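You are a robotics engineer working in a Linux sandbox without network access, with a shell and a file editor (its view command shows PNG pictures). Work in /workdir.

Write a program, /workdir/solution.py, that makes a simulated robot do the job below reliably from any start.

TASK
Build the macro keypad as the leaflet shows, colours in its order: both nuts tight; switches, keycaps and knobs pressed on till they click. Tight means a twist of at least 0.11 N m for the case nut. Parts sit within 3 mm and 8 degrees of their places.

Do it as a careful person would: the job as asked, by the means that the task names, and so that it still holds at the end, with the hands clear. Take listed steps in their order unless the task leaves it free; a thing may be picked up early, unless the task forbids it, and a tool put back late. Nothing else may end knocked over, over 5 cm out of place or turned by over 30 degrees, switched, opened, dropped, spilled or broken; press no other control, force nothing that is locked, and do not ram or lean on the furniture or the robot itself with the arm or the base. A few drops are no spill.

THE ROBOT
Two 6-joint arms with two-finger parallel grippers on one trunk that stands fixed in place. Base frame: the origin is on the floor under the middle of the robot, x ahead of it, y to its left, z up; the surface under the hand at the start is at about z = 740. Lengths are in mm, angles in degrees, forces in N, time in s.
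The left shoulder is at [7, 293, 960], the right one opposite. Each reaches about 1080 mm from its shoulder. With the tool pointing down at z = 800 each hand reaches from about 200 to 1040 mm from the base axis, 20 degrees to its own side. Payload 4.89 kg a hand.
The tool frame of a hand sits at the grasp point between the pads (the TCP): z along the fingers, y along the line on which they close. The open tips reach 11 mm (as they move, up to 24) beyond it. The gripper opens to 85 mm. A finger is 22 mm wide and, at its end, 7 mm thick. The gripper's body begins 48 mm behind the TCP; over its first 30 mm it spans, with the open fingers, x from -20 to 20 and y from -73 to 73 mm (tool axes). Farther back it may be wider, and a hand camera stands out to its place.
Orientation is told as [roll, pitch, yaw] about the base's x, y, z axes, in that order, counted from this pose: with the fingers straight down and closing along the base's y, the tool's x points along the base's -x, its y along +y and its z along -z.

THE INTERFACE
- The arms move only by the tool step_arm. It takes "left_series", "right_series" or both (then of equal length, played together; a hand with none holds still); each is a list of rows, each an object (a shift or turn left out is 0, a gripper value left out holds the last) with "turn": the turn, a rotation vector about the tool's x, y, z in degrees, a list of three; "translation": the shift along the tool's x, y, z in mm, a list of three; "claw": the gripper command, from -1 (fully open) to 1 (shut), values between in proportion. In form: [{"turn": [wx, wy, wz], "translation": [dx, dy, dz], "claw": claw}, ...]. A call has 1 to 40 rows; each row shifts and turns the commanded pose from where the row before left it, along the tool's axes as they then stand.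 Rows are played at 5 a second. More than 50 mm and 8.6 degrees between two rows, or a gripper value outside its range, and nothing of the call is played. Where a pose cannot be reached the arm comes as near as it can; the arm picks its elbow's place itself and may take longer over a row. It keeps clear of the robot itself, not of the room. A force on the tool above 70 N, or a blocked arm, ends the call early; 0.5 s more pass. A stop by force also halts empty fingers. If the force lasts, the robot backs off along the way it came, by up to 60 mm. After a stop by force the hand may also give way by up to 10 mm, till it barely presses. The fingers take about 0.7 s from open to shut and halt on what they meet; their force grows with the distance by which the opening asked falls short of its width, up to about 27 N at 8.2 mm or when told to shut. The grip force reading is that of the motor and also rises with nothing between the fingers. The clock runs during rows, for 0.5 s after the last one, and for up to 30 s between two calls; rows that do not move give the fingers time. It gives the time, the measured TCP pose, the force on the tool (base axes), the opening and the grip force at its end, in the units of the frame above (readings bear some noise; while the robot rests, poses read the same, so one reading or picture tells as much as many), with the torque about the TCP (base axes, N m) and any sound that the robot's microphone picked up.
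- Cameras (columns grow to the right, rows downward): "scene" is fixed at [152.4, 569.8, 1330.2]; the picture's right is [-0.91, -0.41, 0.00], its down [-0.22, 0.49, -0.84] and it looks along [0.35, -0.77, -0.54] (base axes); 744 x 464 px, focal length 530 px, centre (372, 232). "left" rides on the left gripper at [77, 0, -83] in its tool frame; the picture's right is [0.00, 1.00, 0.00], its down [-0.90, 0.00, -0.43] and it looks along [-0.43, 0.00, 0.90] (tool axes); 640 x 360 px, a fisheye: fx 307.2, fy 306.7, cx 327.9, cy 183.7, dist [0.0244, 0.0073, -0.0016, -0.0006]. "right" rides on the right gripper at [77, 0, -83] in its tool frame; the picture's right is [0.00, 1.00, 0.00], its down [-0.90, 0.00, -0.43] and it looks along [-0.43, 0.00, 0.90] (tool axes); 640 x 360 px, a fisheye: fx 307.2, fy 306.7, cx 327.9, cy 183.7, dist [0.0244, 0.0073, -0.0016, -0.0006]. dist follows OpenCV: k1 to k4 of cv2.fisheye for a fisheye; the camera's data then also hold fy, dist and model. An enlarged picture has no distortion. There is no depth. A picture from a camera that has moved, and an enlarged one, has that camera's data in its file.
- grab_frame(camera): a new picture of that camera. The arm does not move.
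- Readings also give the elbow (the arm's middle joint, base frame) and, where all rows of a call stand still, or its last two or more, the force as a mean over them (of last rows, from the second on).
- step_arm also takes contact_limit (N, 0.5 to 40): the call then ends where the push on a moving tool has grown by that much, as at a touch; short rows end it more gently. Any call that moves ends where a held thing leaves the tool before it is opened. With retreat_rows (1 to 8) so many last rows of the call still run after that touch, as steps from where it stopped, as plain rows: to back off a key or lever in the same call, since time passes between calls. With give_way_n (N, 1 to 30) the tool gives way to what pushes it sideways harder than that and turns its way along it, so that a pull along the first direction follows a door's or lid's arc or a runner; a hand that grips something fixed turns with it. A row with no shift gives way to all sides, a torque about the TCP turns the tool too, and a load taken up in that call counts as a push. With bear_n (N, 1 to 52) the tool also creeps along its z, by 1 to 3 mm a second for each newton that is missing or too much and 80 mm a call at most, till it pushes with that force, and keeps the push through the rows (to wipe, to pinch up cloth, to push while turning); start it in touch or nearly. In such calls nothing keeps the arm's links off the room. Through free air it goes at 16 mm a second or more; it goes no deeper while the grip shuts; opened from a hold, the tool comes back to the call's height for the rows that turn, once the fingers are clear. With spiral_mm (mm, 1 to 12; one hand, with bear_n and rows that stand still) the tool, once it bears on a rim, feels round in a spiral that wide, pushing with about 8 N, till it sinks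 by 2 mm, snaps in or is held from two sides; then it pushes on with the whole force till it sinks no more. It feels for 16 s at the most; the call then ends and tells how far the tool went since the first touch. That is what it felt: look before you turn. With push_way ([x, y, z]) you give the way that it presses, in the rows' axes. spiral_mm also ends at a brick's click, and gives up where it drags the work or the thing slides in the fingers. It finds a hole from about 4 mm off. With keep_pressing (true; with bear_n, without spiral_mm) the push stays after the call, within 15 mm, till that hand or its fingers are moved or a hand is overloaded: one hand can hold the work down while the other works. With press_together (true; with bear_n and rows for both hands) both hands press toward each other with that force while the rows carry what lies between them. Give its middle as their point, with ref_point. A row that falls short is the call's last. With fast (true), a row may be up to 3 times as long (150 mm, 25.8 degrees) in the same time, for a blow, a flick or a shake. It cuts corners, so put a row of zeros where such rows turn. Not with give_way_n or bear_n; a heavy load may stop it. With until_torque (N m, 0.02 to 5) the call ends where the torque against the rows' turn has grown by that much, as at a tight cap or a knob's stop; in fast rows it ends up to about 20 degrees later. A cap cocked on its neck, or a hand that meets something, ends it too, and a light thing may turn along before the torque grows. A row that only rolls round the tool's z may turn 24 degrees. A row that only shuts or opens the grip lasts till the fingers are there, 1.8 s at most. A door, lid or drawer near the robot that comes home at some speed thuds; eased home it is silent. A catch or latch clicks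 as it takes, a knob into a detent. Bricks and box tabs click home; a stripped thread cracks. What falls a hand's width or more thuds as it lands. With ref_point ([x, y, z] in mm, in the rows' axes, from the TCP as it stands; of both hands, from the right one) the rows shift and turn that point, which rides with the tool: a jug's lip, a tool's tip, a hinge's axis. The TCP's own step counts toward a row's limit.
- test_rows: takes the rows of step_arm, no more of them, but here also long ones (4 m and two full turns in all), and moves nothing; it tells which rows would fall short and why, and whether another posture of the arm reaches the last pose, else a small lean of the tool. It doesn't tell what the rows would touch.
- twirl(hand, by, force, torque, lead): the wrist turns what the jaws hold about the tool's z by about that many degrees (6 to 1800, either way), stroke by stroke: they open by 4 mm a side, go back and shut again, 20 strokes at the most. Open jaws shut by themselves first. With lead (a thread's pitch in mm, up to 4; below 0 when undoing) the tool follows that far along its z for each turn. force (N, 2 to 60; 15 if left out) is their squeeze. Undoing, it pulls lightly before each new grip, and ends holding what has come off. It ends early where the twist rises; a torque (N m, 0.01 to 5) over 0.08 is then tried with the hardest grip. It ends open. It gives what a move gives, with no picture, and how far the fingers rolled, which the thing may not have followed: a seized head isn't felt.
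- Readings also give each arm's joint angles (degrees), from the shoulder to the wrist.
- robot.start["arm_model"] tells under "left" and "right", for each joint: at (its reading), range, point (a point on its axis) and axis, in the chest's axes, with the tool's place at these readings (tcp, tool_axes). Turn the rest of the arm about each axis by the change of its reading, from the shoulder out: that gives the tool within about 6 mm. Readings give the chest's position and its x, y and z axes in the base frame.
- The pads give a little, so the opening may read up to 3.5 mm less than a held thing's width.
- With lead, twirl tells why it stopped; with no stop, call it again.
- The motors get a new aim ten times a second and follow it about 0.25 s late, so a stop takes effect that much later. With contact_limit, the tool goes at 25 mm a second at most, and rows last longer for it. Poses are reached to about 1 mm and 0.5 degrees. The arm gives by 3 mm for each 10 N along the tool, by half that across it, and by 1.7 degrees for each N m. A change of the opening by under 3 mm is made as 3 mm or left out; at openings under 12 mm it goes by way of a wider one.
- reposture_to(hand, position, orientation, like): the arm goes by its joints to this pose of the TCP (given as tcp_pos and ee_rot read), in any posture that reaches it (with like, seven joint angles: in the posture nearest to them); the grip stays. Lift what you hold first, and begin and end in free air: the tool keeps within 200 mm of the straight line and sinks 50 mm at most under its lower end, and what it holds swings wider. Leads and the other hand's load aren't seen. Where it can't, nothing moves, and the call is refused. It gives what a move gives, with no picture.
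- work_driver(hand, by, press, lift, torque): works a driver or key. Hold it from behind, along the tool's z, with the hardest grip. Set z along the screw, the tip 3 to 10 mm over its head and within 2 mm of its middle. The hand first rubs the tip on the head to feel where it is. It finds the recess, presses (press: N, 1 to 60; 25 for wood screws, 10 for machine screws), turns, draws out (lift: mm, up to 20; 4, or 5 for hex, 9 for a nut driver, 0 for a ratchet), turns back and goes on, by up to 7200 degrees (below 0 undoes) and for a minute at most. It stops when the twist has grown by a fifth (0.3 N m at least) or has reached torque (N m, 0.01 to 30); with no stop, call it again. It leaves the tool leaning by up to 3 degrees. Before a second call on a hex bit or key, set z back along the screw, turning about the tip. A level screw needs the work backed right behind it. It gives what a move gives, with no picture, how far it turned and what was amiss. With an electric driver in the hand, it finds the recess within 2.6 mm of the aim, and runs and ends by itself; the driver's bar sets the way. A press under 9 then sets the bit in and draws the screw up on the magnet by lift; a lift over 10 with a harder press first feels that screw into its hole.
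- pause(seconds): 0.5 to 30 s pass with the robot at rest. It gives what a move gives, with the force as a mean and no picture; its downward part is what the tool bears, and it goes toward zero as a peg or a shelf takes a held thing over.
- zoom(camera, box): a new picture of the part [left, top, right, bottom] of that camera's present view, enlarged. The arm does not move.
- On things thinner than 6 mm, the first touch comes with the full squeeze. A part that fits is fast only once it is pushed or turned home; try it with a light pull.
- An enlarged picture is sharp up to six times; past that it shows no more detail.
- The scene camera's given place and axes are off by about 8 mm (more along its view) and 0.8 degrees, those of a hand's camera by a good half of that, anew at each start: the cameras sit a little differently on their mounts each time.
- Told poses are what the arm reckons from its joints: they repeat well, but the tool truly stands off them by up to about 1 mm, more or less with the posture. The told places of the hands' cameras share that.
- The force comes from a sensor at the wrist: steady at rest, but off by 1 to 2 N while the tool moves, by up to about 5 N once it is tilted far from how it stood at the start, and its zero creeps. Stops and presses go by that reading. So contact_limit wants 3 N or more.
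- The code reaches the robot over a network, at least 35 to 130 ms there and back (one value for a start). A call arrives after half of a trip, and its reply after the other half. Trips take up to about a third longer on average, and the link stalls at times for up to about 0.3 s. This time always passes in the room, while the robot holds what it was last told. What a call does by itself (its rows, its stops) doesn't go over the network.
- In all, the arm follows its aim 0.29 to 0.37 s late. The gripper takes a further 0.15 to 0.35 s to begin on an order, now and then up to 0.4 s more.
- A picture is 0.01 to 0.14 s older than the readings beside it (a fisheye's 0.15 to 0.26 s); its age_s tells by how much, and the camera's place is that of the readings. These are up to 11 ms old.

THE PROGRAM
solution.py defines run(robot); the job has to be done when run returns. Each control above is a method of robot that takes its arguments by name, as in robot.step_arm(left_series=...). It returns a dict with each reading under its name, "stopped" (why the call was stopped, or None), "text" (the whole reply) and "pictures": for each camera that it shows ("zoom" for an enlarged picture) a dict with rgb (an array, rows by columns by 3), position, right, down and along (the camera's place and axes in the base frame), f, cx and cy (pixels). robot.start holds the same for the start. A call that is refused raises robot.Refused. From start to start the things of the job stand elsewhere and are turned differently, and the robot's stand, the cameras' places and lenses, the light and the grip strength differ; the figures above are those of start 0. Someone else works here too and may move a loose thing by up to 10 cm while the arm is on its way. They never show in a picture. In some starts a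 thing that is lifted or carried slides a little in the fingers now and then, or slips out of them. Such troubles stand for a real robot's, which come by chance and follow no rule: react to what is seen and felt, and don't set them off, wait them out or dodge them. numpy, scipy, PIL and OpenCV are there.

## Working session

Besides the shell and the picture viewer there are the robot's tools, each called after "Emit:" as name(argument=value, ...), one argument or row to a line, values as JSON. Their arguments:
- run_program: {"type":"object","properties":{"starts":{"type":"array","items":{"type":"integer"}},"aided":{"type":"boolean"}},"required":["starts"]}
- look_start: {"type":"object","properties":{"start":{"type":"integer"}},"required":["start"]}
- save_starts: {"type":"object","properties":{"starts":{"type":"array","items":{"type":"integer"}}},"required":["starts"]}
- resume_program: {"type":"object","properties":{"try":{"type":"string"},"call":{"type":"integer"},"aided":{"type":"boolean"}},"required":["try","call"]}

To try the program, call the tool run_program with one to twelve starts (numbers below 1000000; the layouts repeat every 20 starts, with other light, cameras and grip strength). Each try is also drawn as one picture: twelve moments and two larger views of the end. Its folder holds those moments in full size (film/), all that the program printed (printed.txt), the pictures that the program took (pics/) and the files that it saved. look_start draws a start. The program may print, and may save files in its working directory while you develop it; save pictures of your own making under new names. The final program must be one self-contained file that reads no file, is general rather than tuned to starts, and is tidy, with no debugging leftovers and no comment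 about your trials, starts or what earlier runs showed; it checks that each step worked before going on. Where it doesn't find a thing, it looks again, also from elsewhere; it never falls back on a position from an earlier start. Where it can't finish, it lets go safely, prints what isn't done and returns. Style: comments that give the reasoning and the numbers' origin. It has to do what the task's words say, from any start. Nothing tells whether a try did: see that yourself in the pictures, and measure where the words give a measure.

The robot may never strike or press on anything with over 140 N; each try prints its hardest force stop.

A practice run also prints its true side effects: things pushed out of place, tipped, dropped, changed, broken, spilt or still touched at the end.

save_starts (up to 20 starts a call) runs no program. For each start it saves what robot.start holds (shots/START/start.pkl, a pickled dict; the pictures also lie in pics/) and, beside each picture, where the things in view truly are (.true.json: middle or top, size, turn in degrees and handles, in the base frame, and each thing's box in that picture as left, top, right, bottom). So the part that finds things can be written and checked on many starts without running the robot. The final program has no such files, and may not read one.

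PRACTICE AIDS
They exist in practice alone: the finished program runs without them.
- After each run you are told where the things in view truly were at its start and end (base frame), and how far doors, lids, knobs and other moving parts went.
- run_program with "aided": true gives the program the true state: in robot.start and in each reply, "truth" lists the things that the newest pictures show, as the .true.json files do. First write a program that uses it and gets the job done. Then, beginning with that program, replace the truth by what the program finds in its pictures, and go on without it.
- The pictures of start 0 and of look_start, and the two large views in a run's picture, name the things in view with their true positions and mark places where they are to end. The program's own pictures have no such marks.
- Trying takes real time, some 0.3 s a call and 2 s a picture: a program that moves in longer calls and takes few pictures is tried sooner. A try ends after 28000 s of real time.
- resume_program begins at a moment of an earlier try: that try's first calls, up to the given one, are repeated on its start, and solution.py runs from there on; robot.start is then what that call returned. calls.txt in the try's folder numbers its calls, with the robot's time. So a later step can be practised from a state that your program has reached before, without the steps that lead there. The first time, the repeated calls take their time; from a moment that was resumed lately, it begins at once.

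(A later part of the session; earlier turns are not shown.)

```bash
cd /workdir; cat src/40_hand.py src/50_bench.py
```

```text
# ---------------------------------------------------------------------------------------------
# A hand: its form, its reach, its moves and its camera. The gripper's sizes were measured in
# pictures of it; the arm's come from robot.start["arm_model"].
# ---------------------------------------------------------------------------------------------

FULL_WIDTH = 85.2
CAMERA_TILT = 25.5
MOUNT = Pose([76.8, 0, -83.1], turn(Y * -CAMERA_TILT) @ turn(Z * 90))  # the camera in the tool frame, as told
ARM_BASE = np.array([60, 420, 0])  # the left arm's, from the chest
ARM_OFFSET, ARM_LENGTH, WRIST_LINK, TOOL_LENGTH, WRIST_RADIUS = 134, 817, 100, 242, 55


def tip_depth(width):
    """How far the tips reach beyond the TCP: they swing on links of 57.5 mm."""
    return np.sqrt(57.49 ** 2 - (width / 2 - 5.7) ** 2) - 33


@functools.lru_cache(None)
def fingers(width):
    """The fingers' shape in the tool frame, at an opening in whole mm."""
    tip, solids = tip_depth(width), []
    for side in (1, -1):
        def y(*beyond):
            return side * (width / 2 + np.array(beyond))
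        pad = box((-11, 11), y(0, 6.5), (tip, tip - 37))
        holder = [box((-7.5, 7.5), y(6.5, 11), [tip - 6.5]), box((-7.5, 7.5), y(6.5, 13), (tip - 12, tip - 40))]
        links = [box((-14, 14), y(0, 13), [tip - 37]), box((-14, 14), y(0, 30), (tip - 47, tip - 55)),
                 box((-20, 20), (side * 10, side * 73), (-62, -72))]
        solids += [[pad], holder, links]
    return Shape(solids)


@functools.lru_cache(None)
def gripper(width):
    """The fingers with all that is behind them."""
    body = [box((-20, 20), (-37, 37), [-60]), circle(37.5, -100), circle(40, -190)]
    plug = box((-54, -30), (-18, 18), (-85, -122))
    camera = [box([x], (-15, 15), [z]) for x, z in ((89, -85), (99, -106), (63, -94), (73, -120))]
    return Shape([[solid] for solid in fingers(width).solids] + [body, [plug], camera])


def finger_edges(width):
    """Points on the pads' outline as the hand's camera sees it.

    Gives them with the outline's direction and with the direction away from the black gripper.
    """
    tip, lines = tip_depth(width), []
    for s in (1, -1):
        y = s * (width / 2 + 0.02)
        lines += [((11, y + s * 1.5, tip - 3.17), (11, y + s * 5.5, tip - 3.17), Z, 5),
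                  ((11, y + s * 6.48, tip - 4), (11, y + s * 6.48, tip - 7), s * Y, 3),
                  ((6, y, tip + 0.35), (-6, y, tip + 0.35), -s * Y, 6),
                  ((-11, y, tip - 6), (-11, y, tip - 34), -s * Y, 14),
                  ((-11, y + s * 0.8, tip - 37), (-11, y + s * 2.2, tip - 37), -Z, 3)]
    rows = [(point, unit(np.subtract(b, a)), out) for a, b, out, count in lines for point in np.linspace(a, b, count)]
    return [np.array(column) for column in zip(*rows)]


def fit_mount(views, widths):
    """Where the camera truly sits, from pictures of the fingers, and the share of edges met."""
    def mount(x):
        return MOUNT * Pose(x[:3], turn(x[3:]))

    def seen(view, x):
        return View(None, view.f, view.centre, mount(x))

    def outward(view, x, points, directions, out):
        uv, normal = seen(view, x).normals(points, directions)
        return uv, normal * np.sign(((seen(view, x).project(points + 0.1 * out) - uv) * normal).sum(1))[:, None]

    models = [finger_edges(width) for width in widths]
    greys = [view.rgb.mean(2).astype(np.float32) for view in views]
    # First every shift of up to 13 mm, for the most steps from dark to bright across the outline.
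    shifts, score = box(*[np.arange(-13, 14.0)] * 3), 0
    for view, grey, model in zip(views, greys, models):
        normal = outward(view, np.zeros(6), *model)[1]
        uv = seen(view, np.zeros(6)).project(model[0] - (shifts @ MOUNT.R.T)[:, None])
        image = cv2.GaussianBlur(np.log(grey + 10), (0, 0), 2)
        score = score + np.clip(sample(image, uv + 3 * normal) - sample(image, uv - 3 * normal), -0.5, 0.5).sum(1)
    x = np.r_[shifts[np.argmax(score)], 0, 0, 0]
    for span in (7, 4, 2.5):
        found = []
        for view, grey, model in zip(views, greys, models):
            uv, normal = outward(view, x, *model)
            k = np.arange(-span - 1, span + 1.01, 0.5)
            profile = sample(cv2.GaussianBlur(grey, (0, 0), 1), uv[:, None] + normal[:, None] * k[:, None])
            rise = profile[:, 2:] - profile[:, :-2]
            best = np.clip(np.argmax(rise, 1), 1, rise.shape[1] - 2)
            offset, height, peaked = peak_of(rise, best)
            found.append((uv + normal * (k[best + 1] + 0.5 * offset)[:, None], normal, peaked & (height > 3)))

        def errors(x):
            return np.concatenate([((seen(view, x).project(model[0]) - uv) * normal).sum(1) * good
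                                   for view, model, (uv, normal, good) in zip(views, models, found)] + [0.3 * x[3:]])
        x = least_squares(errors, x, loss="cauchy", f_scale=span / 8).x
    met = (np.abs(errors(x)[:-3]) < 0.7) & np.concatenate([good for _, _, good in found])
    # The fingers' sizes fix the fit only up to a constant; this one makes views from all sides agree.
    return mount(x + [0, -0.15, -0.7, -0.12, 0, 0]), met.mean()


class Hand:
    def __init__(self, robot, side):
        self.robot, self.side, self.sign = robot, side, 1 if side == "left" else -1
        self.base = robot.start["chest position"] + ARM_BASE * [1, self.sign, 1]
        self.mount, self.white = MOUNT, np.ones(3)
        self.thing = self.hold = None  # what it holds, and that thing's pose in the tool frame
        self.grip_width = self.clicks = 0
        self.read(robot.start)
        self.aim = self.pose  # the commanded pose, from which the next row goes on

    def read(self, reply):
        self.stopped = reply.get("stopped") or ""
        self.clicks += any(sound in reply.get("text", "").partition("heard")[2] for sound in ("snap", "click"))
        turned = Rotation.from_euler("xyz", reply[self.side + "_ee_rot"], degrees=True).as_matrix()
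        self.pose = Pose(reply[self.side + "_tcp_pos"], turned @ DOWN)
        self.width = reply[self.side + "_width"]
        self.force = np.array(reply[self.side + "_force"])

    # Reach

    def arm_axes(self, p, z):
        """The wrist's centre, the arm's sideways axis and the axis of the wrist's middle joint."""
        wrist = p - TOOL_LENGTH * z
        out = wrist - self.base
        heading = np.arctan2(out[1], out[0]) + self.sign * np.arcsin(min(1, ARM_OFFSET / np.hypot(*out[:2])))
        across = np.array([-np.sin(heading), np.cos(heading), 0])
        return wrist, across, unit(np.cross(z, across))

    def unrolled(self, p, z):
        """The tool's axes with the last joint at zero."""
        x = -self.arm_axes(p, z)[2]
        return np.c_[x, np.cross(z, x), z]

    def roll(self, pose):
        return Pose(R=self.unrolled(pose.p, pose.R[:, 2]).T @ pose.R).yaw

    def wrist_points(self, pose):
        wrist, across, middle = self.arm_axes(pose.p, pose.R[:, 2])
        inner = wrist - WRIST_LINK * middle
        return np.array([wrist, inner, inner + self.sign * ARM_OFFSET * across])

    def reaches(self, pose):
        """With some way left to the stretched arm, the straight wrist and the roll's end at 175."""
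        across = self.arm_axes(pose.p, pose.R[:, 2])[1]
        stretch = np.linalg.norm(self.wrist_points(pose)[2] - self.base)
        return 200 < stretch < ARM_LENGTH - 10 and abs(pose.R[:, 2] @ across) < 0.93 and abs(self.roll(pose)) < 168

    # Moves

    def way(self, start, goal, step=45):
        """Poses along a straight line, one for each row. The roll never goes round its far end."""
        tilt = turn_vector(turn_onto(start.R[:, 2], goal.R[:, 2]))
        first, last = self.roll(start), self.roll(goal)
        count = max(1, int(np.ceil(np.linalg.norm(goal.p - start.p) / step)))
        while True:
            poses = []
            for t in np.arange(1, count + 1) / count:
                p, z = start.p + t * (goal.p - start.p), turn(t * tilt) @ start.R[:, 2]
                poses.append(Pose(p, self.unrolled(p, z) @ turn(Z * (first + t * (last - first)))))
            largest = max(np.linalg.norm(turn_vector(a.R.T @ b.R)) for a, b in zip([start] + poses, poses))
            if largest < 8.3:
                return poses
            count = max(count + 1, int(count * largest / 8.3))

    def rows(self, poses, width=None):
        rows = []
        for pose in poses:
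            step = self.aim.inverse() * pose
            rows.append({"translation": step.p.tolist(), "turn": turn_vector(step.R).tolist()})
            self.aim = pose
        if width is not None:  # the opening is nearly linear in the command; these points are measured
            rows[0]["claw"] = float(np.interp(width, (0, 17.2, 30.4, 42.4, 64.3, FULL_WIDTH),
                                              (1, 0.6, 0.3, 0, -0.5, -1)))
        return rows

    def settle(self):
        """Keeps the aim true to where the arm says that it is."""
        off, turned = self.pose.p - self.aim.p, turn_vector(self.pose.R @ self.aim.R.T)
        if np.linalg.norm(off) > 2.5 or np.linalg.norm(turned) > 1:
            self.aim = self.pose
        elif np.linalg.norm(self.force) < 3:  # the arm scatters by 0.3 mm, so only a share is taken over
            self.aim = Pose(self.aim.p + 0.4 * off, turn(0.4 * turned) @ self.aim.R)

    def call(self, control, **arguments):
        try:
            return getattr(self.robot, control)(**arguments)
        except self.robot.Refused as refusal:
            self.aim = self.pose
            raise Trouble(f"{control} was refused: {refusal}")

    def play(self, rows, **options):
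        self.read(self.call("step_arm", **{self.side + "_series": rows}, **options))
        if "the measured one" in self.stopped:
            self.aim = self.pose
        elif self.stopped or "bear_n" in options:  # the aim ends as far along the tool as it got
            self.aim = self.aim.shifted(self.aim.R[:, 2] * (self.aim.inverse()(self.pose.p))[2])
        self.settle()
        if self.thing and self.width < self.grip_width - 3:
            thing, self.thing = self.thing, None
            self.set_width(0)
            if self.width < 1.5:
                raise Trouble(f"the {thing} left the fingers")
            self.thing, self.grip_width = thing, self.width
            raise Trouble(f"the {thing} has turned in the fingers")

    def follow(self, poses, width=None):
        """Goes through free air; the last rows stand still, so that the arm catches up."""
        poses, stops = poses + 2 * poses[-1:], 0
        while poses:
            leg, poses = poses[:40], poses[40:]
            self.play(self.rows(leg, width))
            if self.stopped:
                stops += 1
                if "left the tool" not in self.stopped or stops > 2:
                    raise Trouble(f"the {self.side} arm was stopped: {self.stopped}")
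                # Something came free that only touched the fingers, or what is held is still there.
                k = np.argmin([np.linalg.norm(pose.p - self.pose.p) for pose in leg])
                poses = self.way(self.aim, leg[k]) + leg[k:] + poses

    def move(self, goal, width=None, step=45):
        self.follow(self.way(self.aim, goal, step), width)

    def feel_to(self, goal, step):
        """Goes slowly along the tool and stops at a touch. Gives the way that is left."""
        self.play(self.rows(self.way(self.aim, goal, step) + [goal]), contact_limit=5)
        return self.way_to(goal)

    def way_to(self, goal):
        """How far ahead of the tool a pose lies."""
        return float(self.pose.inverse()(goal.p)[2])

    def press(self, force):
        """Pushes along the tool for a second."""
        self.play([{}] * 5, bear_n=force)

    def set_width(self, width):
        self.play(self.rows([self.aim], width))
        if self.stopped:  # a rebound of the fingers counts as a loss and ends the call
            self.play(self.rows([self.aim], width))

    def let_go(self, gap):
        self.thing = None
        self.set_width(min(FULL_WIDTH, self.width + 2 * gap))

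    # Camera

    def zoom(self, u, v, half):
        """Enlarges a square of the camera's frame, as near to a pixel as the frame allows."""
        u, v = np.clip((u, v), half, (640 - half, 360 - half)).tolist()
        picture = self.call("zoom", camera=self.side, box=[u - half, v - half, u + half, v + half])["pictures"]["zoom"]
        blockers = [(fingers(round(self.width)), self.pose)]
        if self.thing:
            blockers.append((self.thing.kind, self.pose * self.hold))
        # The tool's reading is steadier than the camera's told place. Pixel centres lie at halves.
        return View(np.float32(picture["rgb"] / self.white), picture["f"],
                    (picture["cx"] - 0.5, picture["cy"] - 0.5), self.pose * self.mount, blockers)

    def look(self, point, size):
        """An enlarged picture about `size` mm wide around a point."""
        ray = (self.pose * self.mount).inverse()(point)
        off_axis = np.radians(angle(ray, Z))
        uv = np.array([327.9, 183.7]) + 307 * off_axis * (1 + 0.0244 * off_axis ** 2) * unit(ray[:2])
        return self.zoom(*uv, min(179, round(307 * np.arctan(size / 2 / np.linalg.norm(ray)))))

    def calibrate(self):
        """Finds the camera's true place from the fingers; they need a bright ground behind them."""
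        views, widths = [], []
        for width in (FULL_WIDTH, 42.4):
            self.set_width(width)
            views.append(self.zoom(328, 290, 160))
            widths.append(self.width)
        self.mount, met = fit_mount(views, widths)
        return met


# ---------------------------------------------------------------------------------------------
# The bench: what is known to lie where, and how much room there is.
# ---------------------------------------------------------------------------------------------

class Bench:
    def __init__(self):
        self.keypad = Thing(CASE, Pose())  # the case with all that is in it, as one thing
        self.face = CASE  # what shows on top of it, which is what the next part has to meet
        self.built = []  # the parts that are in place, with their poses in the case's frame
        self.things = []  # the loose parts
        self.phantoms = []  # things of a survey that a close look didn't find
        self.uncovered = False  # whether something that lay on other things was lifted since the survey
        self.mat = self.leaflet = None
        self.map = self.clutter = None  # an overhead picture, and the depth (mm) inside other things

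    def add_built(self, thing, seat):
        self.built.append(Thing(thing.kind, seat, thing.colour))
        self.keypad.kind = combined([Thing(CASE, Pose())] + self.built)
        on_top = [part for part in self.built if part.pose.p[2] >= PLATE_Z]
        self.face = combined([Thing(PINS, Pose())] + on_top) if on_top else self.keypad.kind

    # Reading the survey

    def read(self, views, middle):
        """Makes the list of things anew from survey pictures around a point; the last two are of the keypad."""
        def hide(shape, pose):
            for view in views + whole:
                view.blockers.append((shape, pose))

        self.things, self.uncovered, whole = [], False, []
        self.map = Overhead(views, middle, (360, 500), MAT_Z + 8, 1.0)
        if self.mat is None:  # mat and leaflet stand square to the bench, the leaflet behind the mat
            square = np.arange(-8, 9.0)
            self.mat = find_large(MAT, views, middle, TABLE_Z, (130, 200), square)[0]
            self.leaflet = find_large(LEAFLET, views, self.mat((144 + 45, 0, 0)), TABLE_Z, (35, 120), square)[0]
        hide(LEAFLET, self.leaflet.shifted(X * 12))  # its pictures look like parts; its foot may touch one
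        self.find_case(views, middle)
        rags = self.find_rags(views, middle)
        # Parts are found best with the keypad hidden, but one that has slipped may lie on it.
        whole, views = views, [view.behind(self.keypad.kind, self.keypad.pose) for view in views]
        for kind in (BOARD, PLATE, BATTERY, WEIGHT):
            if not any(part.kind is kind for part in self.built):
                found = self.find_part(kind, views, views, np.r_[middle[:2], MAT_Z + 5 * (kind is BOARD)], (320, 450))
                if found[1] < 0.42:
                    fallen = self.find_part(kind, whole[-2:], whole, self.keypad.pose.p + Z * 14, (70, 130))
                    found = max(found, fallen, key=lambda pair: pair[1])
                if found[1] > 0.28 + 0.1 * self.doubts(found[0]):
                    self.things.append(found[0])
                    hide(kind, found[0].pose)
        top = Overhead(whole[-2:], self.keypad.pose.p, (70, 160), MAT_Z + PLATE_TOP + 8, 1.0)
        guesses = [self.guesses_at(whole, top, spot) for spot in small_spots(top) if self.over_keypad(spot)]
        top = Overhead(views, middle, (360, 500), MAT_Z + 8, 1.0)
        self.share_out(guesses + [self.guesses_at(views, self.map, spot) for spot in small_spots(top)])
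        self.find_clutter(top, rags)

    def find_case(self, views, middle):
        fits = [find_large(self.keypad.kind, views, middle, MAT_Z, (250, 350)),
                refine(self.keypad.kind, self.keypad.pose, views, FLAT, (3, 2, 1.5, 1))]
        pose, quality = max(fits, key=lambda fit: fit[1])
        if quality < 0.2:
            raise Trouble("the case can't be seen")
        # Its outline is the same both ways round. While it is empty its bright studs tell the way.
        ends = (pose, pose * Pose(R=turn(Z * 180)))
        if self.built:
            self.keypad.pose = min(ends, key=lambda end: abs(wrap(end.yaw - self.keypad.pose.yaw)))
        else:
            studs = Shape(STUD_RODS)
            self.keypad.pose = min(ends, key=lambda end: paint_of(CASE, pixels_of(studs, end, views)).mean())

    def find_rags(self, views, middle):
        """Coloured patches wider than any part. They are kept out of the search for parts."""
        top = Overhead(views, middle, (360, 500), MAT_Z + 8, 1.0)
        patches = np.uint8(coloured(top.rgb, 0.3) & top.clear)
        cores = cv2.morphologyEx(patches, cv2.MORPH_OPEN, cv2.getStructuringElement(cv2.MORPH_ELLIPSE, (65, 65)))
        for outline in cv2.findContours(cores, cv2.RETR_EXTERNAL, cv2.CHAIN_APPROX_SIMPLE)[0]:
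            rim = top.ground(cv2.approxPolyDP(cv2.convexHull(outline), 3, True)[:, 0], top.z)
            for view in views:
                view.blockers.append((Shape([[rim, rim - Z]]), Pose()))
        return cores > 0

    def find_part(self, kind, first_views, views, middle, reach):
        """A large part around a point, and the quality. Some of the views serve for the first guess."""
        rough = find_large(kind, first_views, middle, middle[2], reach)[0]
        pose, quality = fit_large(kind, rough, views, self.supports(rough.p))
        return Thing(kind, pose), quality

    def guesses_at(self, views, top, spot):
        """For each small part that may lie at a spot: its score and the thing."""
        views = sorted((view for view in views if view.shows(spot + circle(12, 0)).mean() > 0.6),
                       key=lambda view: angle(view.camera.p - spot, Z))
        views = views[:1] + [view for view in views if np.linalg.norm(view.camera.p - views[0].camera.p) > 20][:1]
        guesses = {}
        for kind, bonus in likely_kinds(top, spot).items() if views else ():
            pose, score = fit_small(kind, views, spot, self.supports(spot))
            thing = Thing(kind, pose, cap_colour(pose, views) if kind is CAP else None)
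            built = [Thing(part.kind, self.keypad.pose * part.pose) for part in self.built if part.kind is kind]
            if all(np.linalg.norm((part.middle - thing.middle)[:2]) > 8 for part in built):
                guesses[str(thing)] = (score + bonus - 0.25 * self.doubts(thing) - 0.2 * self.over_keypad(spot), thing)
        return guesses

    def doubts(self, thing):
        """How often a close look has failed to find such a thing at its place."""
        return sum(other.kind is thing.kind and np.linalg.norm(other.middle - thing.middle) < 10
                   for other in self.phantoms)

    def share_out(self, guesses):
        """Gives each small part that is still wanted one of the spots, for the best sum of scores."""
        wanted = ["nut", "knob"] * 2 + ["switch"] * 6 + [f"{colour} cap" for colour in CAP_HUES]
        for thing in self.built:
            if thing.kind in SMALL:
                wanted.remove(str(thing))
        scores = np.array([[guess.get(name, (0, None))[0] for name in wanted] for guess in guesses])
        for k, slot in zip(*linear_sum_assignment(-scores.reshape(len(guesses), len(wanted)))):
            if scores[k, slot] > 0.85:
                self.things.append(guesses[k][wanted[slot]][1])

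    def find_clutter(self, top, rags):
        """Whatever else is coloured or dark, such as rags and the board's rests."""
        value = self.map.rgb.max(2)
        usual = cv2.medianBlur(np.uint8(np.clip(value, 0, 255)), 61)
        odd = (coloured(self.map.rgb, 0.35) | (value < 0.5 * usual)) & top.clear
        for thing in self.things:
            odd &= ~self.map.cover(thing.kind, thing.pose, 3 if thing.kind in (WEIGHT, BATTERY) else 6)
        odd = cv2.morphologyEx(np.uint8(odd), cv2.MORPH_OPEN, np.ones((6, 6))) | rags
        odd = cv2.morphologyEx(odd, cv2.MORPH_CLOSE, np.ones((9, 9)))
        self.clutter = cv2.distanceTransform(odd, cv2.DIST_L2, 5) - cv2.distanceTransform(1 - odd, cv2.DIST_L2, 5)

    # Room

    def on_mat(self, points):
        """How far inside the mat's rim points are; negative outside."""
        return -(np.abs(self.mat.inverse()(points)[..., :2]) - MAT.points.max(0)[:2]).max(-1)

    def floors(self, point):
        """The heights on which something at this point may rest."""
        inside = self.on_mat(point)
        return [z for z, possible in ((MAT_Z, inside > -5), (TABLE_Z, inside < 5)) if possible]

    def over_keypad(self, point):
        return bool((np.abs(self.keypad.pose.inverse()(point)[:2]) < CASE.points.max(0)[:2] + 2).all())

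    def supports(self, point):
        """Like floors, but on the keypad its levels: holes, plate, switches, caps; or pockets, tray, rim."""
        if not self.over_keypad(point):
            return self.floors(point)
        plate = any(part.kind is PLATE for part in self.built)
        return [MAT_Z + z for z in ((PLATE_Z + 1, PLATE_TOP, 32, 43.5) if plate else (POCKET_Z, BOARD_Z, PLATE_Z, RIM_Z))]

    def room(self, points, limit, without=None):
        """How near points come to anything rigid, up to a limit. The floor counts only if touched."""
        if points[:, 2].min() < TABLE_Z + 1:
            return -1.0
        limit = (-self.on_mat(points[points[:, 2] < MAT_Z + 1])).min(initial=limit)
        for thing in [self.keypad, Thing(LEAFLET, self.leaflet)] + self.things:
            if thing is not without:
                limit = thing.kind.distance(thing.pose, points, limit)
        return limit

    def clutter_depth(self, points):
        """How far points reach into the clutter, taken as heaps as steep as a crumpled rag."""
        inside = sample(self.clutter, self.map.project(points)[:, None])[:, 0]
        heap = np.minimum(np.minimum(3 * (inside + 2), 11 + 0.8 * inside), 150)
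        return float(np.minimum(inside + 2, TABLE_Z + heap - points[:, 2]).max())

    def lying_on(self, thing):
        """The loose things that cover some of this one."""
        above = np.vstack([thing.pose(thing.kind.cloud) + Z * lift for lift in (4, 8, 14)])
        return [other for other in self.things if other.middle[2] > thing.middle[2] + 3
                and other.kind.distance(other.pose, above, 2) < 1]

    def free_places(self, kind, R):
        """Poses with these axes in which a part lies flat and free, with the room that is left."""
        # No farther from the mat than the parts were laid out, so that the bench is there.
        for spot in self.mat(box(np.arange(-270, 130, 15), np.arange(-330, 331, 15), [0])):
            floor = self.floors(spot)[0]
            pose = kind.resting(R, spot, floor)
            outline = pose(kind.cloud)
            inside = self.on_mat(outline)
            if (inside.min() > 6 or inside.max() < -10) and self.clutter_depth(outline * [1, 1, 0]) < -8:
                room = self.room(outline + 2 * Z, 25)
                if room > 7:
                    yield pose, room
```

```bash
cd /workdir; cat src/55_moving.py src/60_handling.py
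```

```text
# ---------------------------------------------------------------------------------------------
# Getting about over the bench, and looking it over.
# ---------------------------------------------------------------------------------------------

TRAVEL_Z = 850  # the tips, and what they hold, then pass 35 mm over the tallest part
SURVEY_Z = 1050  # from here a picture shows 300 mm of the bench, and a part is 30 pixels wide
HOVER = 45  # this far back from a grasp the camera sees the part past the fingers
WRIST_BALL = (WRIST_RADIUS + 10) * unit(box(*[(-1, 0, 1)] * 3))


class Mover:
    def __init__(self, robot):
        self.robot, self.bench = robot, Bench()
        self.hands = [Hand(robot, "left"), Hand(robot, "right")]

    def skin(self, hand, pose, width):
        """Points on the gripper and the wrist."""
        return np.vstack([pose(gripper(round(width)).cloud)] + [p + WRIST_BALL for p in hand.wrist_points(pose)])

    def raised(self, hand, pose, height):
        """The pose at that height at least, drawn toward the arm's base till it is in reach."""
        pose = pose.shifted(Z * max(0, height - pose.p[2]))
        inward = unit((hand.base - pose.p) * [1, 1, 0])
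        return next((pose.shifted(inward * by) for by in range(0, 400, 10) if hand.reaches(pose.shifted(inward * by))),
                    pose)

    def is_free(self, hand, pose, width):
        """Whether hand and load keep a finger's breadth from everything."""
        points = self.skin(hand, pose, width)
        if hand.thing:
            points = np.vstack([points, (pose * hand.hold)(hand.thing.kind.cloud)])
        return points[:, 2].min() > MAT_Z + 12 and self.bench.room(points, 13) > 12 and self.bench.clutter_depth(points) < 0

    def travel(self, hand, goal, width=None):
        """To a pose in free air: straight if it is near, else up, across as low as is free, and down."""
        self.make_way(hand)
        start, widest = hand.aim, max(hand.width, width or 0)
        near = np.linalg.norm(goal.p - start.p) < 120
        for height in [0] * int(near) + [TRAVEL_Z, 880, 920, 980]:
            first, last = (self.raised(hand, pose, height) for pose in (start, goal))
            if all(self.is_free(hand, pose, widest) for pose in hand.way(first, last, 25)):
                break
        poses = []
        for a, b in ((start, first), (first, last), (last, goal)):
            if np.linalg.norm(a.p - b.p) > 1 or b is last:
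                poses += [a] * bool(poses) + hand.way(a, b)  # a still row keeps the corner square
        hand.follow(poses, width)

    def park(self, hand):
        rest = Pose([420, 500 * hand.sign, SURVEY_Z], DOWN)
        if np.linalg.norm(hand.aim.p - rest.p) > 10:
            self.go_high(hand, rest)

    def go_high(self, hand, goal, width=None):
        """Straight up to over the rags and the leaflet's middle first."""
        if hand.aim.p[2] < 920:
            hand.move(self.raised(hand, hand.aim, 980))
        hand.move(goal, width)

    def make_way(self, hand):
        for other in self.hands:
            if other is not hand:
                self.park(other)

    def station(self, hand, camera):
        """The pose, fingers down, that brings the camera nearest to a point at the survey's height."""
        return self.raised(hand, Pose([camera[0] + MOUNT.p[0], camera[1], SURVEY_Z], DOWN), SURVEY_Z)

    def get_ready(self):
        """Finds the case, and the cameras' colour casts and true places."""
        views = []
        for x in (480, 640, 340):
            for hand in self.hands:
                self.go_high(hand, self.station(hand, (x, 190 * hand.sign - 50)))
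                view = hand.zoom(328, 180, 179)
                if len(views) < 2:  # most of what it shows is grey
                    colours = view.rgb[::8, ::8].reshape(-1, 3) + 2
                    hand.white = np.median(colours / colours.mean(1, keepdims=True), axis=0)
                    view.rgb = np.float32(view.rgb / hand.white)
                views.append(view)
            self.bench.keypad.pose, quality = find_large(CASE, views, np.array([x + 160, -50, 0]), MAT_Z, (260, 400))
            if quality > 0.2:
                break
        else:
            raise Trouble("the case can't be seen")
        for hand in self.hands:
            # Pitched like this, the fingers stand out against the pale mat beside the case.
            for x, y in ((-20, 210), (20, 250), (-60, 170)):
                place = self.bench.keypad.pose.p + [x, y * hand.sign, 0]
                self.go_high(hand, self.raised(hand, Pose(place, turn(Y * CAMERA_TILT) @ DOWN), 930))
                if hand.calibrate() > 0.65:
                    break
            else:
                raise Trouble(f"the {hand.side} camera doesn't show the fingers")

    def survey(self, attempt=0):
        """Looks over the whole bench in three rows, then at the keypad; each attempt from other places."""
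        middle = self.bench.keypad.pose.p
        shift = [(0, 0), (45, 35), (-35, -35), (70, -25)][attempt % 4]
        views = []

        def look_from(hand, camera):
            self.go_high(hand, self.station(hand, camera), FULL_WIDTH)
            views.extend(hand.look(camera + [75, y, 0], 310) for y in (-105, 105))

        for x, hand in itertools.product((135, -35, -215), self.hands):
            look_from(hand, middle + np.r_[np.add((x, 195 * hand.sign), shift), 0])
        hand = self.hands[attempt % 2]
        self.make_way(hand)
        look_from(hand, middle - X * 55)
        self.bench.read(views, middle + X * 20)

    def read_leaflet(self):
        """The order of the caps' colours. A reading counts if it names each colour once."""
        picture = self.bench.leaflet((23, -90, 39))
        for back, hand in itertools.product((120, 170, 220), reversed(self.hands)):
            self.make_way(hand)
            self.go_high(hand, self.station(hand, picture - X * back))
            colours = leaflet_colours(self.bench.leaflet, hand.look(picture, 240))
            if sorted(colours) == sorted(CAP_HUES):
                return colours
        raise Trouble("the leaflet can't be read")


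# ---------------------------------------------------------------------------------------------
# Handling: choosing a grasp, looking closely, picking up, and setting a part down elsewhere.
# A choice has a cost; one point is about as bad as losing a millimetre of room.
# ---------------------------------------------------------------------------------------------

class Grasp(NamedTuple):
    hand: Hand
    tool: Pose  # in the thing's frame
    width: float
    gap: float = 4  # on each side, before the fingers close


class Fitting(NamedTuple):
    """How a part is held on its way into the keypad, and what it meets there."""
    width: float
    tips: float  # how far above the part's foot the fingertips stay
    places: list  # where the fingers may take it, the best first
    yaws: tuple  # of the closing line, from the part's y
    rim: float  # the height above its seat at which it sticks if it misses
    stop: float  # the height above its seat at which lowering ends if it has gone in


MIDDLE, ASIDE = [(0, 0)], [(0, 0), (2.5, 0), (-2.5, 0)]  # a finger is wider than the key pitch
FITTINGS = {
    # The pockets leave no room for fingers: these two drop in from where the tips reach the tray.
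    # Closing fingers rebound, and ride up over a wide part unless they overlap it by 6 mm or so.
    WEIGHT: Fitting(56, 3, [(x, 0) for x in (0, 5, -5)], (0,), 10.2, 7.6),
    BATTERY: Fitting(46, 3, [(x, 0) for x in (0, 5, -5)], (0, 180), 10.2, 7.6),
    # The board fills the tray, so it is held by a shaft, with the pads bearing its long end.
    BOARD: Fitting(6, 11.1, SHAFTS, (0, 180), 17.8, 0.3),
    PLATE: Fitting(44, 2, [(0, y) for y in (0, 30, -30, 60, -60)], (90, -90), 16.2, 2.4),
    NUT: Fitting(17.8, 8, MIDDLE, (0,), 8.2, 6),
    SWITCH: Fitting(14, 9.8, ASIDE, (0,), 8, 1.6),
    CAP: Fitting(18, 1.5, ASIDE, (0,), 3.8, 2.1),
    KNOB: Fitting(19.6, 5, MIDDLE, (0,), 9.7, 1),
}


def likenesses(kind):
    """The turns after which a part is the same again."""
    return [Pose(R=turn(Z * yaw)) for yaw in range(0, 360, kind.period or 15)]


def upright_holds(kind):
    """(cost, tool pose in the part's frame) for the holds in which it can be built in."""
    fitting = FITTINGS[kind]
    return [(0.5 * k, Pose([*place, fitting.tips + tip_depth(fitting.width)], turn(Z * yaw) @ DOWN))
            for k, place in enumerate(fitting.places) for yaw in fitting.yaws]


def web_holds():
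    """(cost, tool pose, width) for holds on the plate that need no room beside it.

    A corner of each finger reaches 5 mm into a key hole, and they close on the web between the two.
    """
    web = np.r_[np.mean(KEYS[-2:], axis=0), 3]
    axes = [turn(Z * yaw) @ turn(Y * 44) @ DOWN for yaw in (0, 180)]
    return [(10, Pose(web - R @ [-11, 0, tip_depth(5)], R), 5) for R in axes]


def any_holds(thing):
    """(cost, tool pose in the part's frame, width) for all holds on a part, however it lies."""
    kind, down = thing.kind, -thing.pose.R[2]
    closings = [turn(Z * yaw) @ Y for yaw in range(0, 360, 90 if kind.period else 10)] + [Z, -Z]
    for y in closings:
        if abs(y @ down) > (0.72 if kind.period or abs(y[2]) else 0.2):
            continue
        width = np.ptp(kind.points @ y)
        for lean in range(-35, 36, 7):
            z = turn(y * lean) @ unit(down - y * (y @ down))
            R = np.c_[np.cross(y, z), y, z]
            for beyond, aside in itertools.product((4.5, 2.5, 0.5), (0, 3, -3, 6, -6)):
                cost = 0.05 * angle(z, down) + 10 * abs(y @ down) + (4.5 - beyond) + 0.4 * abs(aside) + 5 * abs(y[2])
                if width < 70 and angle(z, down) < 48:
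                    yield cost, Pose(kind.middle + R @ [aside, 0, beyond - tip_depth(width)], R), width


def best_slant(kind, tool, width):
    """How far to slant the tool, camera up, so that a part in this hold is set down best.

    Gives a cost with it: most for each further regrasp, and some for what is left to gravity.
    """
    base = np.ptp(kind.solids[0][np.abs(kind.solids[0][:, 2]) < 0.1, 0]) / 2
    safe = 0.6 * np.degrees(np.arctan(base / kind.middle[2]))  # of the angle at which it would tip over
    options = []
    for slant in range(-28, 65, 4):  # past 64 degrees the gripper's plug meets the bench
        axes = turn(Y * slant) @ DOWN
        part = Pose(R=axes) * tool.inverse()
        spare = (fingers(round(width)).points @ axes[2]).min() - part(kind.points)[:, 2].min()
        if spare > 1.8:
            if part.tilt <= safe:
                options.append((0.2 * part.tilt + 0.03 * abs(slant), slant))
            elif kind in SMALL and 75 < part.tilt < 110:
                options.append((60 + 0.2 * abs(part.tilt - 88) + 0.03 * abs(slant), slant))
    return min(options, default=(np.inf, 0))


class Handler(Mover):
    def __init__(self, robot):
        super().__init__(robot)
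        self.misses = []  # tool poses at which a grasp failed

    def risk(self, hand, pose, width):
        """The cost of a tool pose and of the straight way into it; infinite if it can't be had."""
        if not (hand.reaches(pose) and hand.reaches(pose.back(HOVER + 15))):
            return np.inf
        points = self.skin(hand, pose, width)
        if pose.R[2, 2] > -0.97:
            points = np.vstack([points - pose.R[:, 2] * by for by in (0, 15, 30)])
        room = self.bench.room(points, 6)
        if room < 0.5:
            return np.inf
        repeats = sum(np.linalg.norm(miss.p - pose.p) < 8 and angle(miss.R[:, 2], pose.R[:, 2]) < 10
                      and abs(miss.R[:, 1] @ pose.R[:, 1]) > 0.93 for miss in self.misses)
        across = max(0, -hand.sign * pose.p[1] - 150)  # far on the other side, the other hand does better
        return (12 / room + 0.5 * max(0, self.bench.clutter_depth(points) + 4) + 15 * repeats
                + 0.005 * abs(hand.roll(pose)) + 0.03 * across)

    def grasp_risk(self, thing, grasp):
        """With a little more for a long way or turn, so that the hand at work is kept."""
        hand, pose = grasp.hand, thing.pose * grasp.tool
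        effort = 0.005 * (np.linalg.norm(hand.aim.p - pose.p) + abs(hand.roll(pose) - hand.roll(hand.aim)))
        return self.risk(hand, pose, grasp.width + 2 * grasp.gap) + effort

    def plan_seat(self, kind, grasp, seat):
        """Of the like poses at a seat (in the case's frame), the one with most room, and its cost."""
        def risk(place):
            lifted = place.shifted(Z * FITTINGS[kind].stop * (kind not in SMALL))
            tool = self.bench.keypad.pose * lifted * grasp.tool
            return sum(self.risk(grasp.hand, tool, grasp.width + extra) for extra in (0, 6)) / 2
        return cheapest([(0, seat * like) for like in likenesses(kind)], risk)

    def plan_direct(self, thing, seat):
        """The best grasp that takes a part straight to its seat (or None), and its cost."""
        misses = sum(np.linalg.norm(miss.p - thing.middle) < thing.kind.radius + 25 for miss in self.misses)
        if thing.pose.tilt > (3 if thing.kind in SMALL else 25) or self.bench.lying_on(thing) or misses % 3 == 2:
            return None, np.inf
        width, options = FITTINGS[thing.kind].width, []
        for hand, (cost, tool) in itertools.product(self.hands, upright_holds(thing.kind)):
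            cost += self.plan_seat(thing.kind, Grasp(hand, tool, width), seat)[1]
            options += [(cost, Grasp(hand, like * tool, width, gap)) for like in likenesses(thing.kind) for gap in (4, 2)]
        return cheapest(options, lambda grasp: self.grasp_risk(thing, grasp))

    def plan_look(self, thing):
        """A grasp of the air over a part, from before which it can be looked at."""
        options = []
        for hand, lean, yaw, lift in itertools.product(self.hands, (0, 25, 45), range(0, 360, 45), (0, 30, 60)):
            outward = turn(unit(np.cross(thing.middle - hand.base, Z)) * lean)  # a leaning tool reaches farther
            tool = Pose(thing.middle + Z * lift, outward @ turn(Z * yaw) @ DOWN)
            options.append((0.1 * lift + 0.3 * lean, Grasp(hand, thing.pose.inverse() * tool, 20)))
        grasp = cheapest(options, lambda grasp: self.grasp_risk(thing, grasp))[0]
        if grasp is None:
            raise Trouble(f"the {thing} is out of reach")
        return grasp

    def plan_relay(self, thing):
        """The best grasp for setting a part down elsewhere, upright if it can be (or None)."""
        kind = thing.kind
        holds = [] if kind is BOARD else web_holds() if kind is PLATE else list(any_holds(thing))
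        if thing.pose.tilt < 55:
            holds += [(cost, like * tool, FITTINGS[kind].width)
                      for cost, tool in upright_holds(kind) for like in likenesses(kind)]
        options = []
        for cost, tool, width in holds:
            if (thing.pose * tool)(fingers(round(width)).points)[:, 2].min() > TABLE_Z + 1:
                cost += best_slant(kind, tool, width)[0]
                options += [(cost, Grasp(hand, tool, width, gap)) for hand in self.hands for gap in (4, 2)]
        return cheapest(options, lambda grasp: self.grasp_risk(thing, grasp))[0]

    def plan_setting_down(self, thing, grasp, near):
        """A tool pose that sets the part down at a free place near a point, where both hands reach."""
        kind, hand = thing.kind, grasp.hand
        slant = best_slant(kind, grasp.tool, grasp.width)[1]
        axes = [turn(Z * yaw) @ turn(Y * slant) @ DOWN @ grasp.tool.R.T for yaw in range(0, 360, 30)]
        options = []
        if kind in SMALL:  # the room around it doesn't depend on its turn
            places = [(kind.resting(R, pose(kind.middle), pose.p[2]), room)
                      for pose, room in self.bench.free_places(kind, np.eye(3)) for R in axes]
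        else:
            places = [place for R in axes[::3] for place in self.bench.free_places(kind, R)]
        for pose, room in places:
            middle = pose(kind.middle)
            far = max(np.linalg.norm((middle - each.base)[:2]) for each in self.hands) > 860
            options.append((0.02 * np.linalg.norm(middle - near) + 150 / room + 10 * far, pose * grasp.tool))
        tool = cheapest(options, lambda tool: self.risk(hand, tool, grasp.width + 12))[0]
        if tool is None:
            raise Trouble(f"there is no free place for the {thing}")
        return tool

    # Looking closely

    def views_of(self, hand, kind, pose, size=None):
        ends = (-65, 65) if kind.radius > 100 else (0,)
        return [hand.look(pose(kind.middle + Y * y), size or min(170, 2 * kind.radius + 45)) for y in ends]

    def approach(self, thing, grasp):
        """Looks at a part from above and then from before the grasp, and fits its pose anew."""
        hand, width = grasp.hand, grasp.width + 2 * grasp.gap
        hover = (thing.pose * grasp.tool).back(HOVER)
        level = turn_onto(hover.R[:, 2], -Z) @ hover.R
        spot = thing.pose(grasp.tool.p * [1, 1, 0])
        stands = [(cost + 2 * (R is not level) + 0.05 * (z - TRAVEL_Z), Pose(spot, R) * Pose((x, y, spot[2] - z)))
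                  for cost, x, y in ((0, -55, 0), (2, -20, 65), (2, -20, -65))
                  for z in (TRAVEL_Z, 890, 940) for R in (level, hover.R)]
        above = cheapest(stands, lambda pose: 0 if hand.reaches(pose) and self.is_free(hand, pose, width) else np.inf)[0]
        views = []
        for pose in (above or self.raised(hand, hover, 940), hover):
            self.travel(hand, pose, width)
            views += self.views_of(hand, thing.kind, thing.pose)
        for view in views:
            view.blockers += [(other.kind, other.pose) for other in self.bench.things
                              if other is not thing and other.kind not in SMALL]
        self.measure(thing, views)

    def measure(self, thing, views):
        kind, floors = thing.kind, self.bench.supports(thing.middle)
        if kind in SMALL:
            pose, score = fit_small(kind, views, thing.middle, floors, closely=True)
            there = score > 1 and (kind is not CAP or cap_colour(pose, views) == thing.colour)
        else:
            pose, quality = fit_large(kind, thing.pose, views, floors)
            there = quality > 0.25
        if not there:
            self.bench.phantoms.append(thing)
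            raise Trouble(f"the {thing} isn't where it was")
        thing.pose = pose

    # Picking up and setting down

    def reach_for(self, thing, grasp):
        """Brings the open fingers round a part."""
        hand, goal = grasp.hand, thing.pose * grasp.tool
        self.travel(hand, goal.back(HOVER), grasp.width + 2 * grasp.gap)
        self.misses.append(goal)  # until it has worked
        if all(hand.feel_to(goal, 5) > 1.5 for _ in range(2)):  # a true touch stops it twice
            raise Trouble(f"the fingers touched something on their way to the {thing}")

    def pick(self, thing, grasp):
        hand, goal = grasp.hand, thing.pose * grasp.tool
        self.reach_for(thing, grasp)
        hand.set_width(0)
        if not -3.5 < hand.width - grasp.width < 2.5:  # the pads give by up to 3.5 mm
            trouble = Trouble(f"the fingers closed to {hand.width:.0f} mm at the {thing}")
            hand.set_width(max(hand.width + 6, grasp.width + 2 * grasp.gap))  # lest they lift what they caught
            raise trouble
        self.misses.pop()
        self.bench.things.remove(thing)
        self.bench.uncovered |= thing.kind is BOARD and thing.pose.p[2] > MAT_Z + 4
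        hand.thing, hand.grip_width = thing, hand.width
        off = goal.inverse()(hand.pose.p) * [1, 0, 1]  # along y the fingers have centred the part
        hand.hold = grasp.tool.inverse().shifted(-off)
        hand.move(hand.aim.shifted(Z * HOVER), step=20)

    def relay(self, thing):
        """Moves a part that was just looked at to a free place, or else the part next to it."""
        grasp = self.plan_relay(thing)
        if grasp is None:
            outline = thing.pose(thing.kind.cloud)
            gaps = [(other.kind.distance(other.pose, outline, 25), other) for other in self.bench.things if other is not thing]
            neighbour = cheapest([pair for pair in gaps if pair[0] < 25],
                                 lambda other: 0 if self.plan_relay(other) else np.inf)[0]
            if neighbour is None:
                raise Trouble(f"there is no room to take the {thing}")
            return self.move_aside(neighbour)
        tool = self.plan_setting_down(thing, grasp, thing.middle)
        self.pick(thing, grasp)
        self.set_down(grasp.hand, tool)

    def move_aside(self, thing):
        self.approach(thing, self.plan_relay(thing) or self.plan_look(thing))
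        if self.plan_relay(thing) is None:
            raise Trouble(f"the {thing} is in the way, and there is no room to take it")
        self.relay(thing)

    def set_down(self, hand, tool):
        thing = hand.thing
        self.travel(hand, tool.shifted(Z * HOVER))
        for height, step in ((8, 5), (-0.3, 2)):
            hand.feel_to(tool.shifted(Z * height), step)
        thing.pose = hand.pose * hand.hold
        hand.let_go(4 if thing.kind is PLATE else 6)  # the fingers may be in its holes
        self.bench.things.append(thing)
        hand.move(hand.aim.back(HOVER), step=20)
        if thing.pose.tilt < 45:  # it falls onto its foot
            R = turn_onto(thing.pose.R[:, 2], Z) @ thing.pose.R
            thing.pose = thing.kind.resting(R, thing.middle, self.bench.floors(thing.middle)[0])
```

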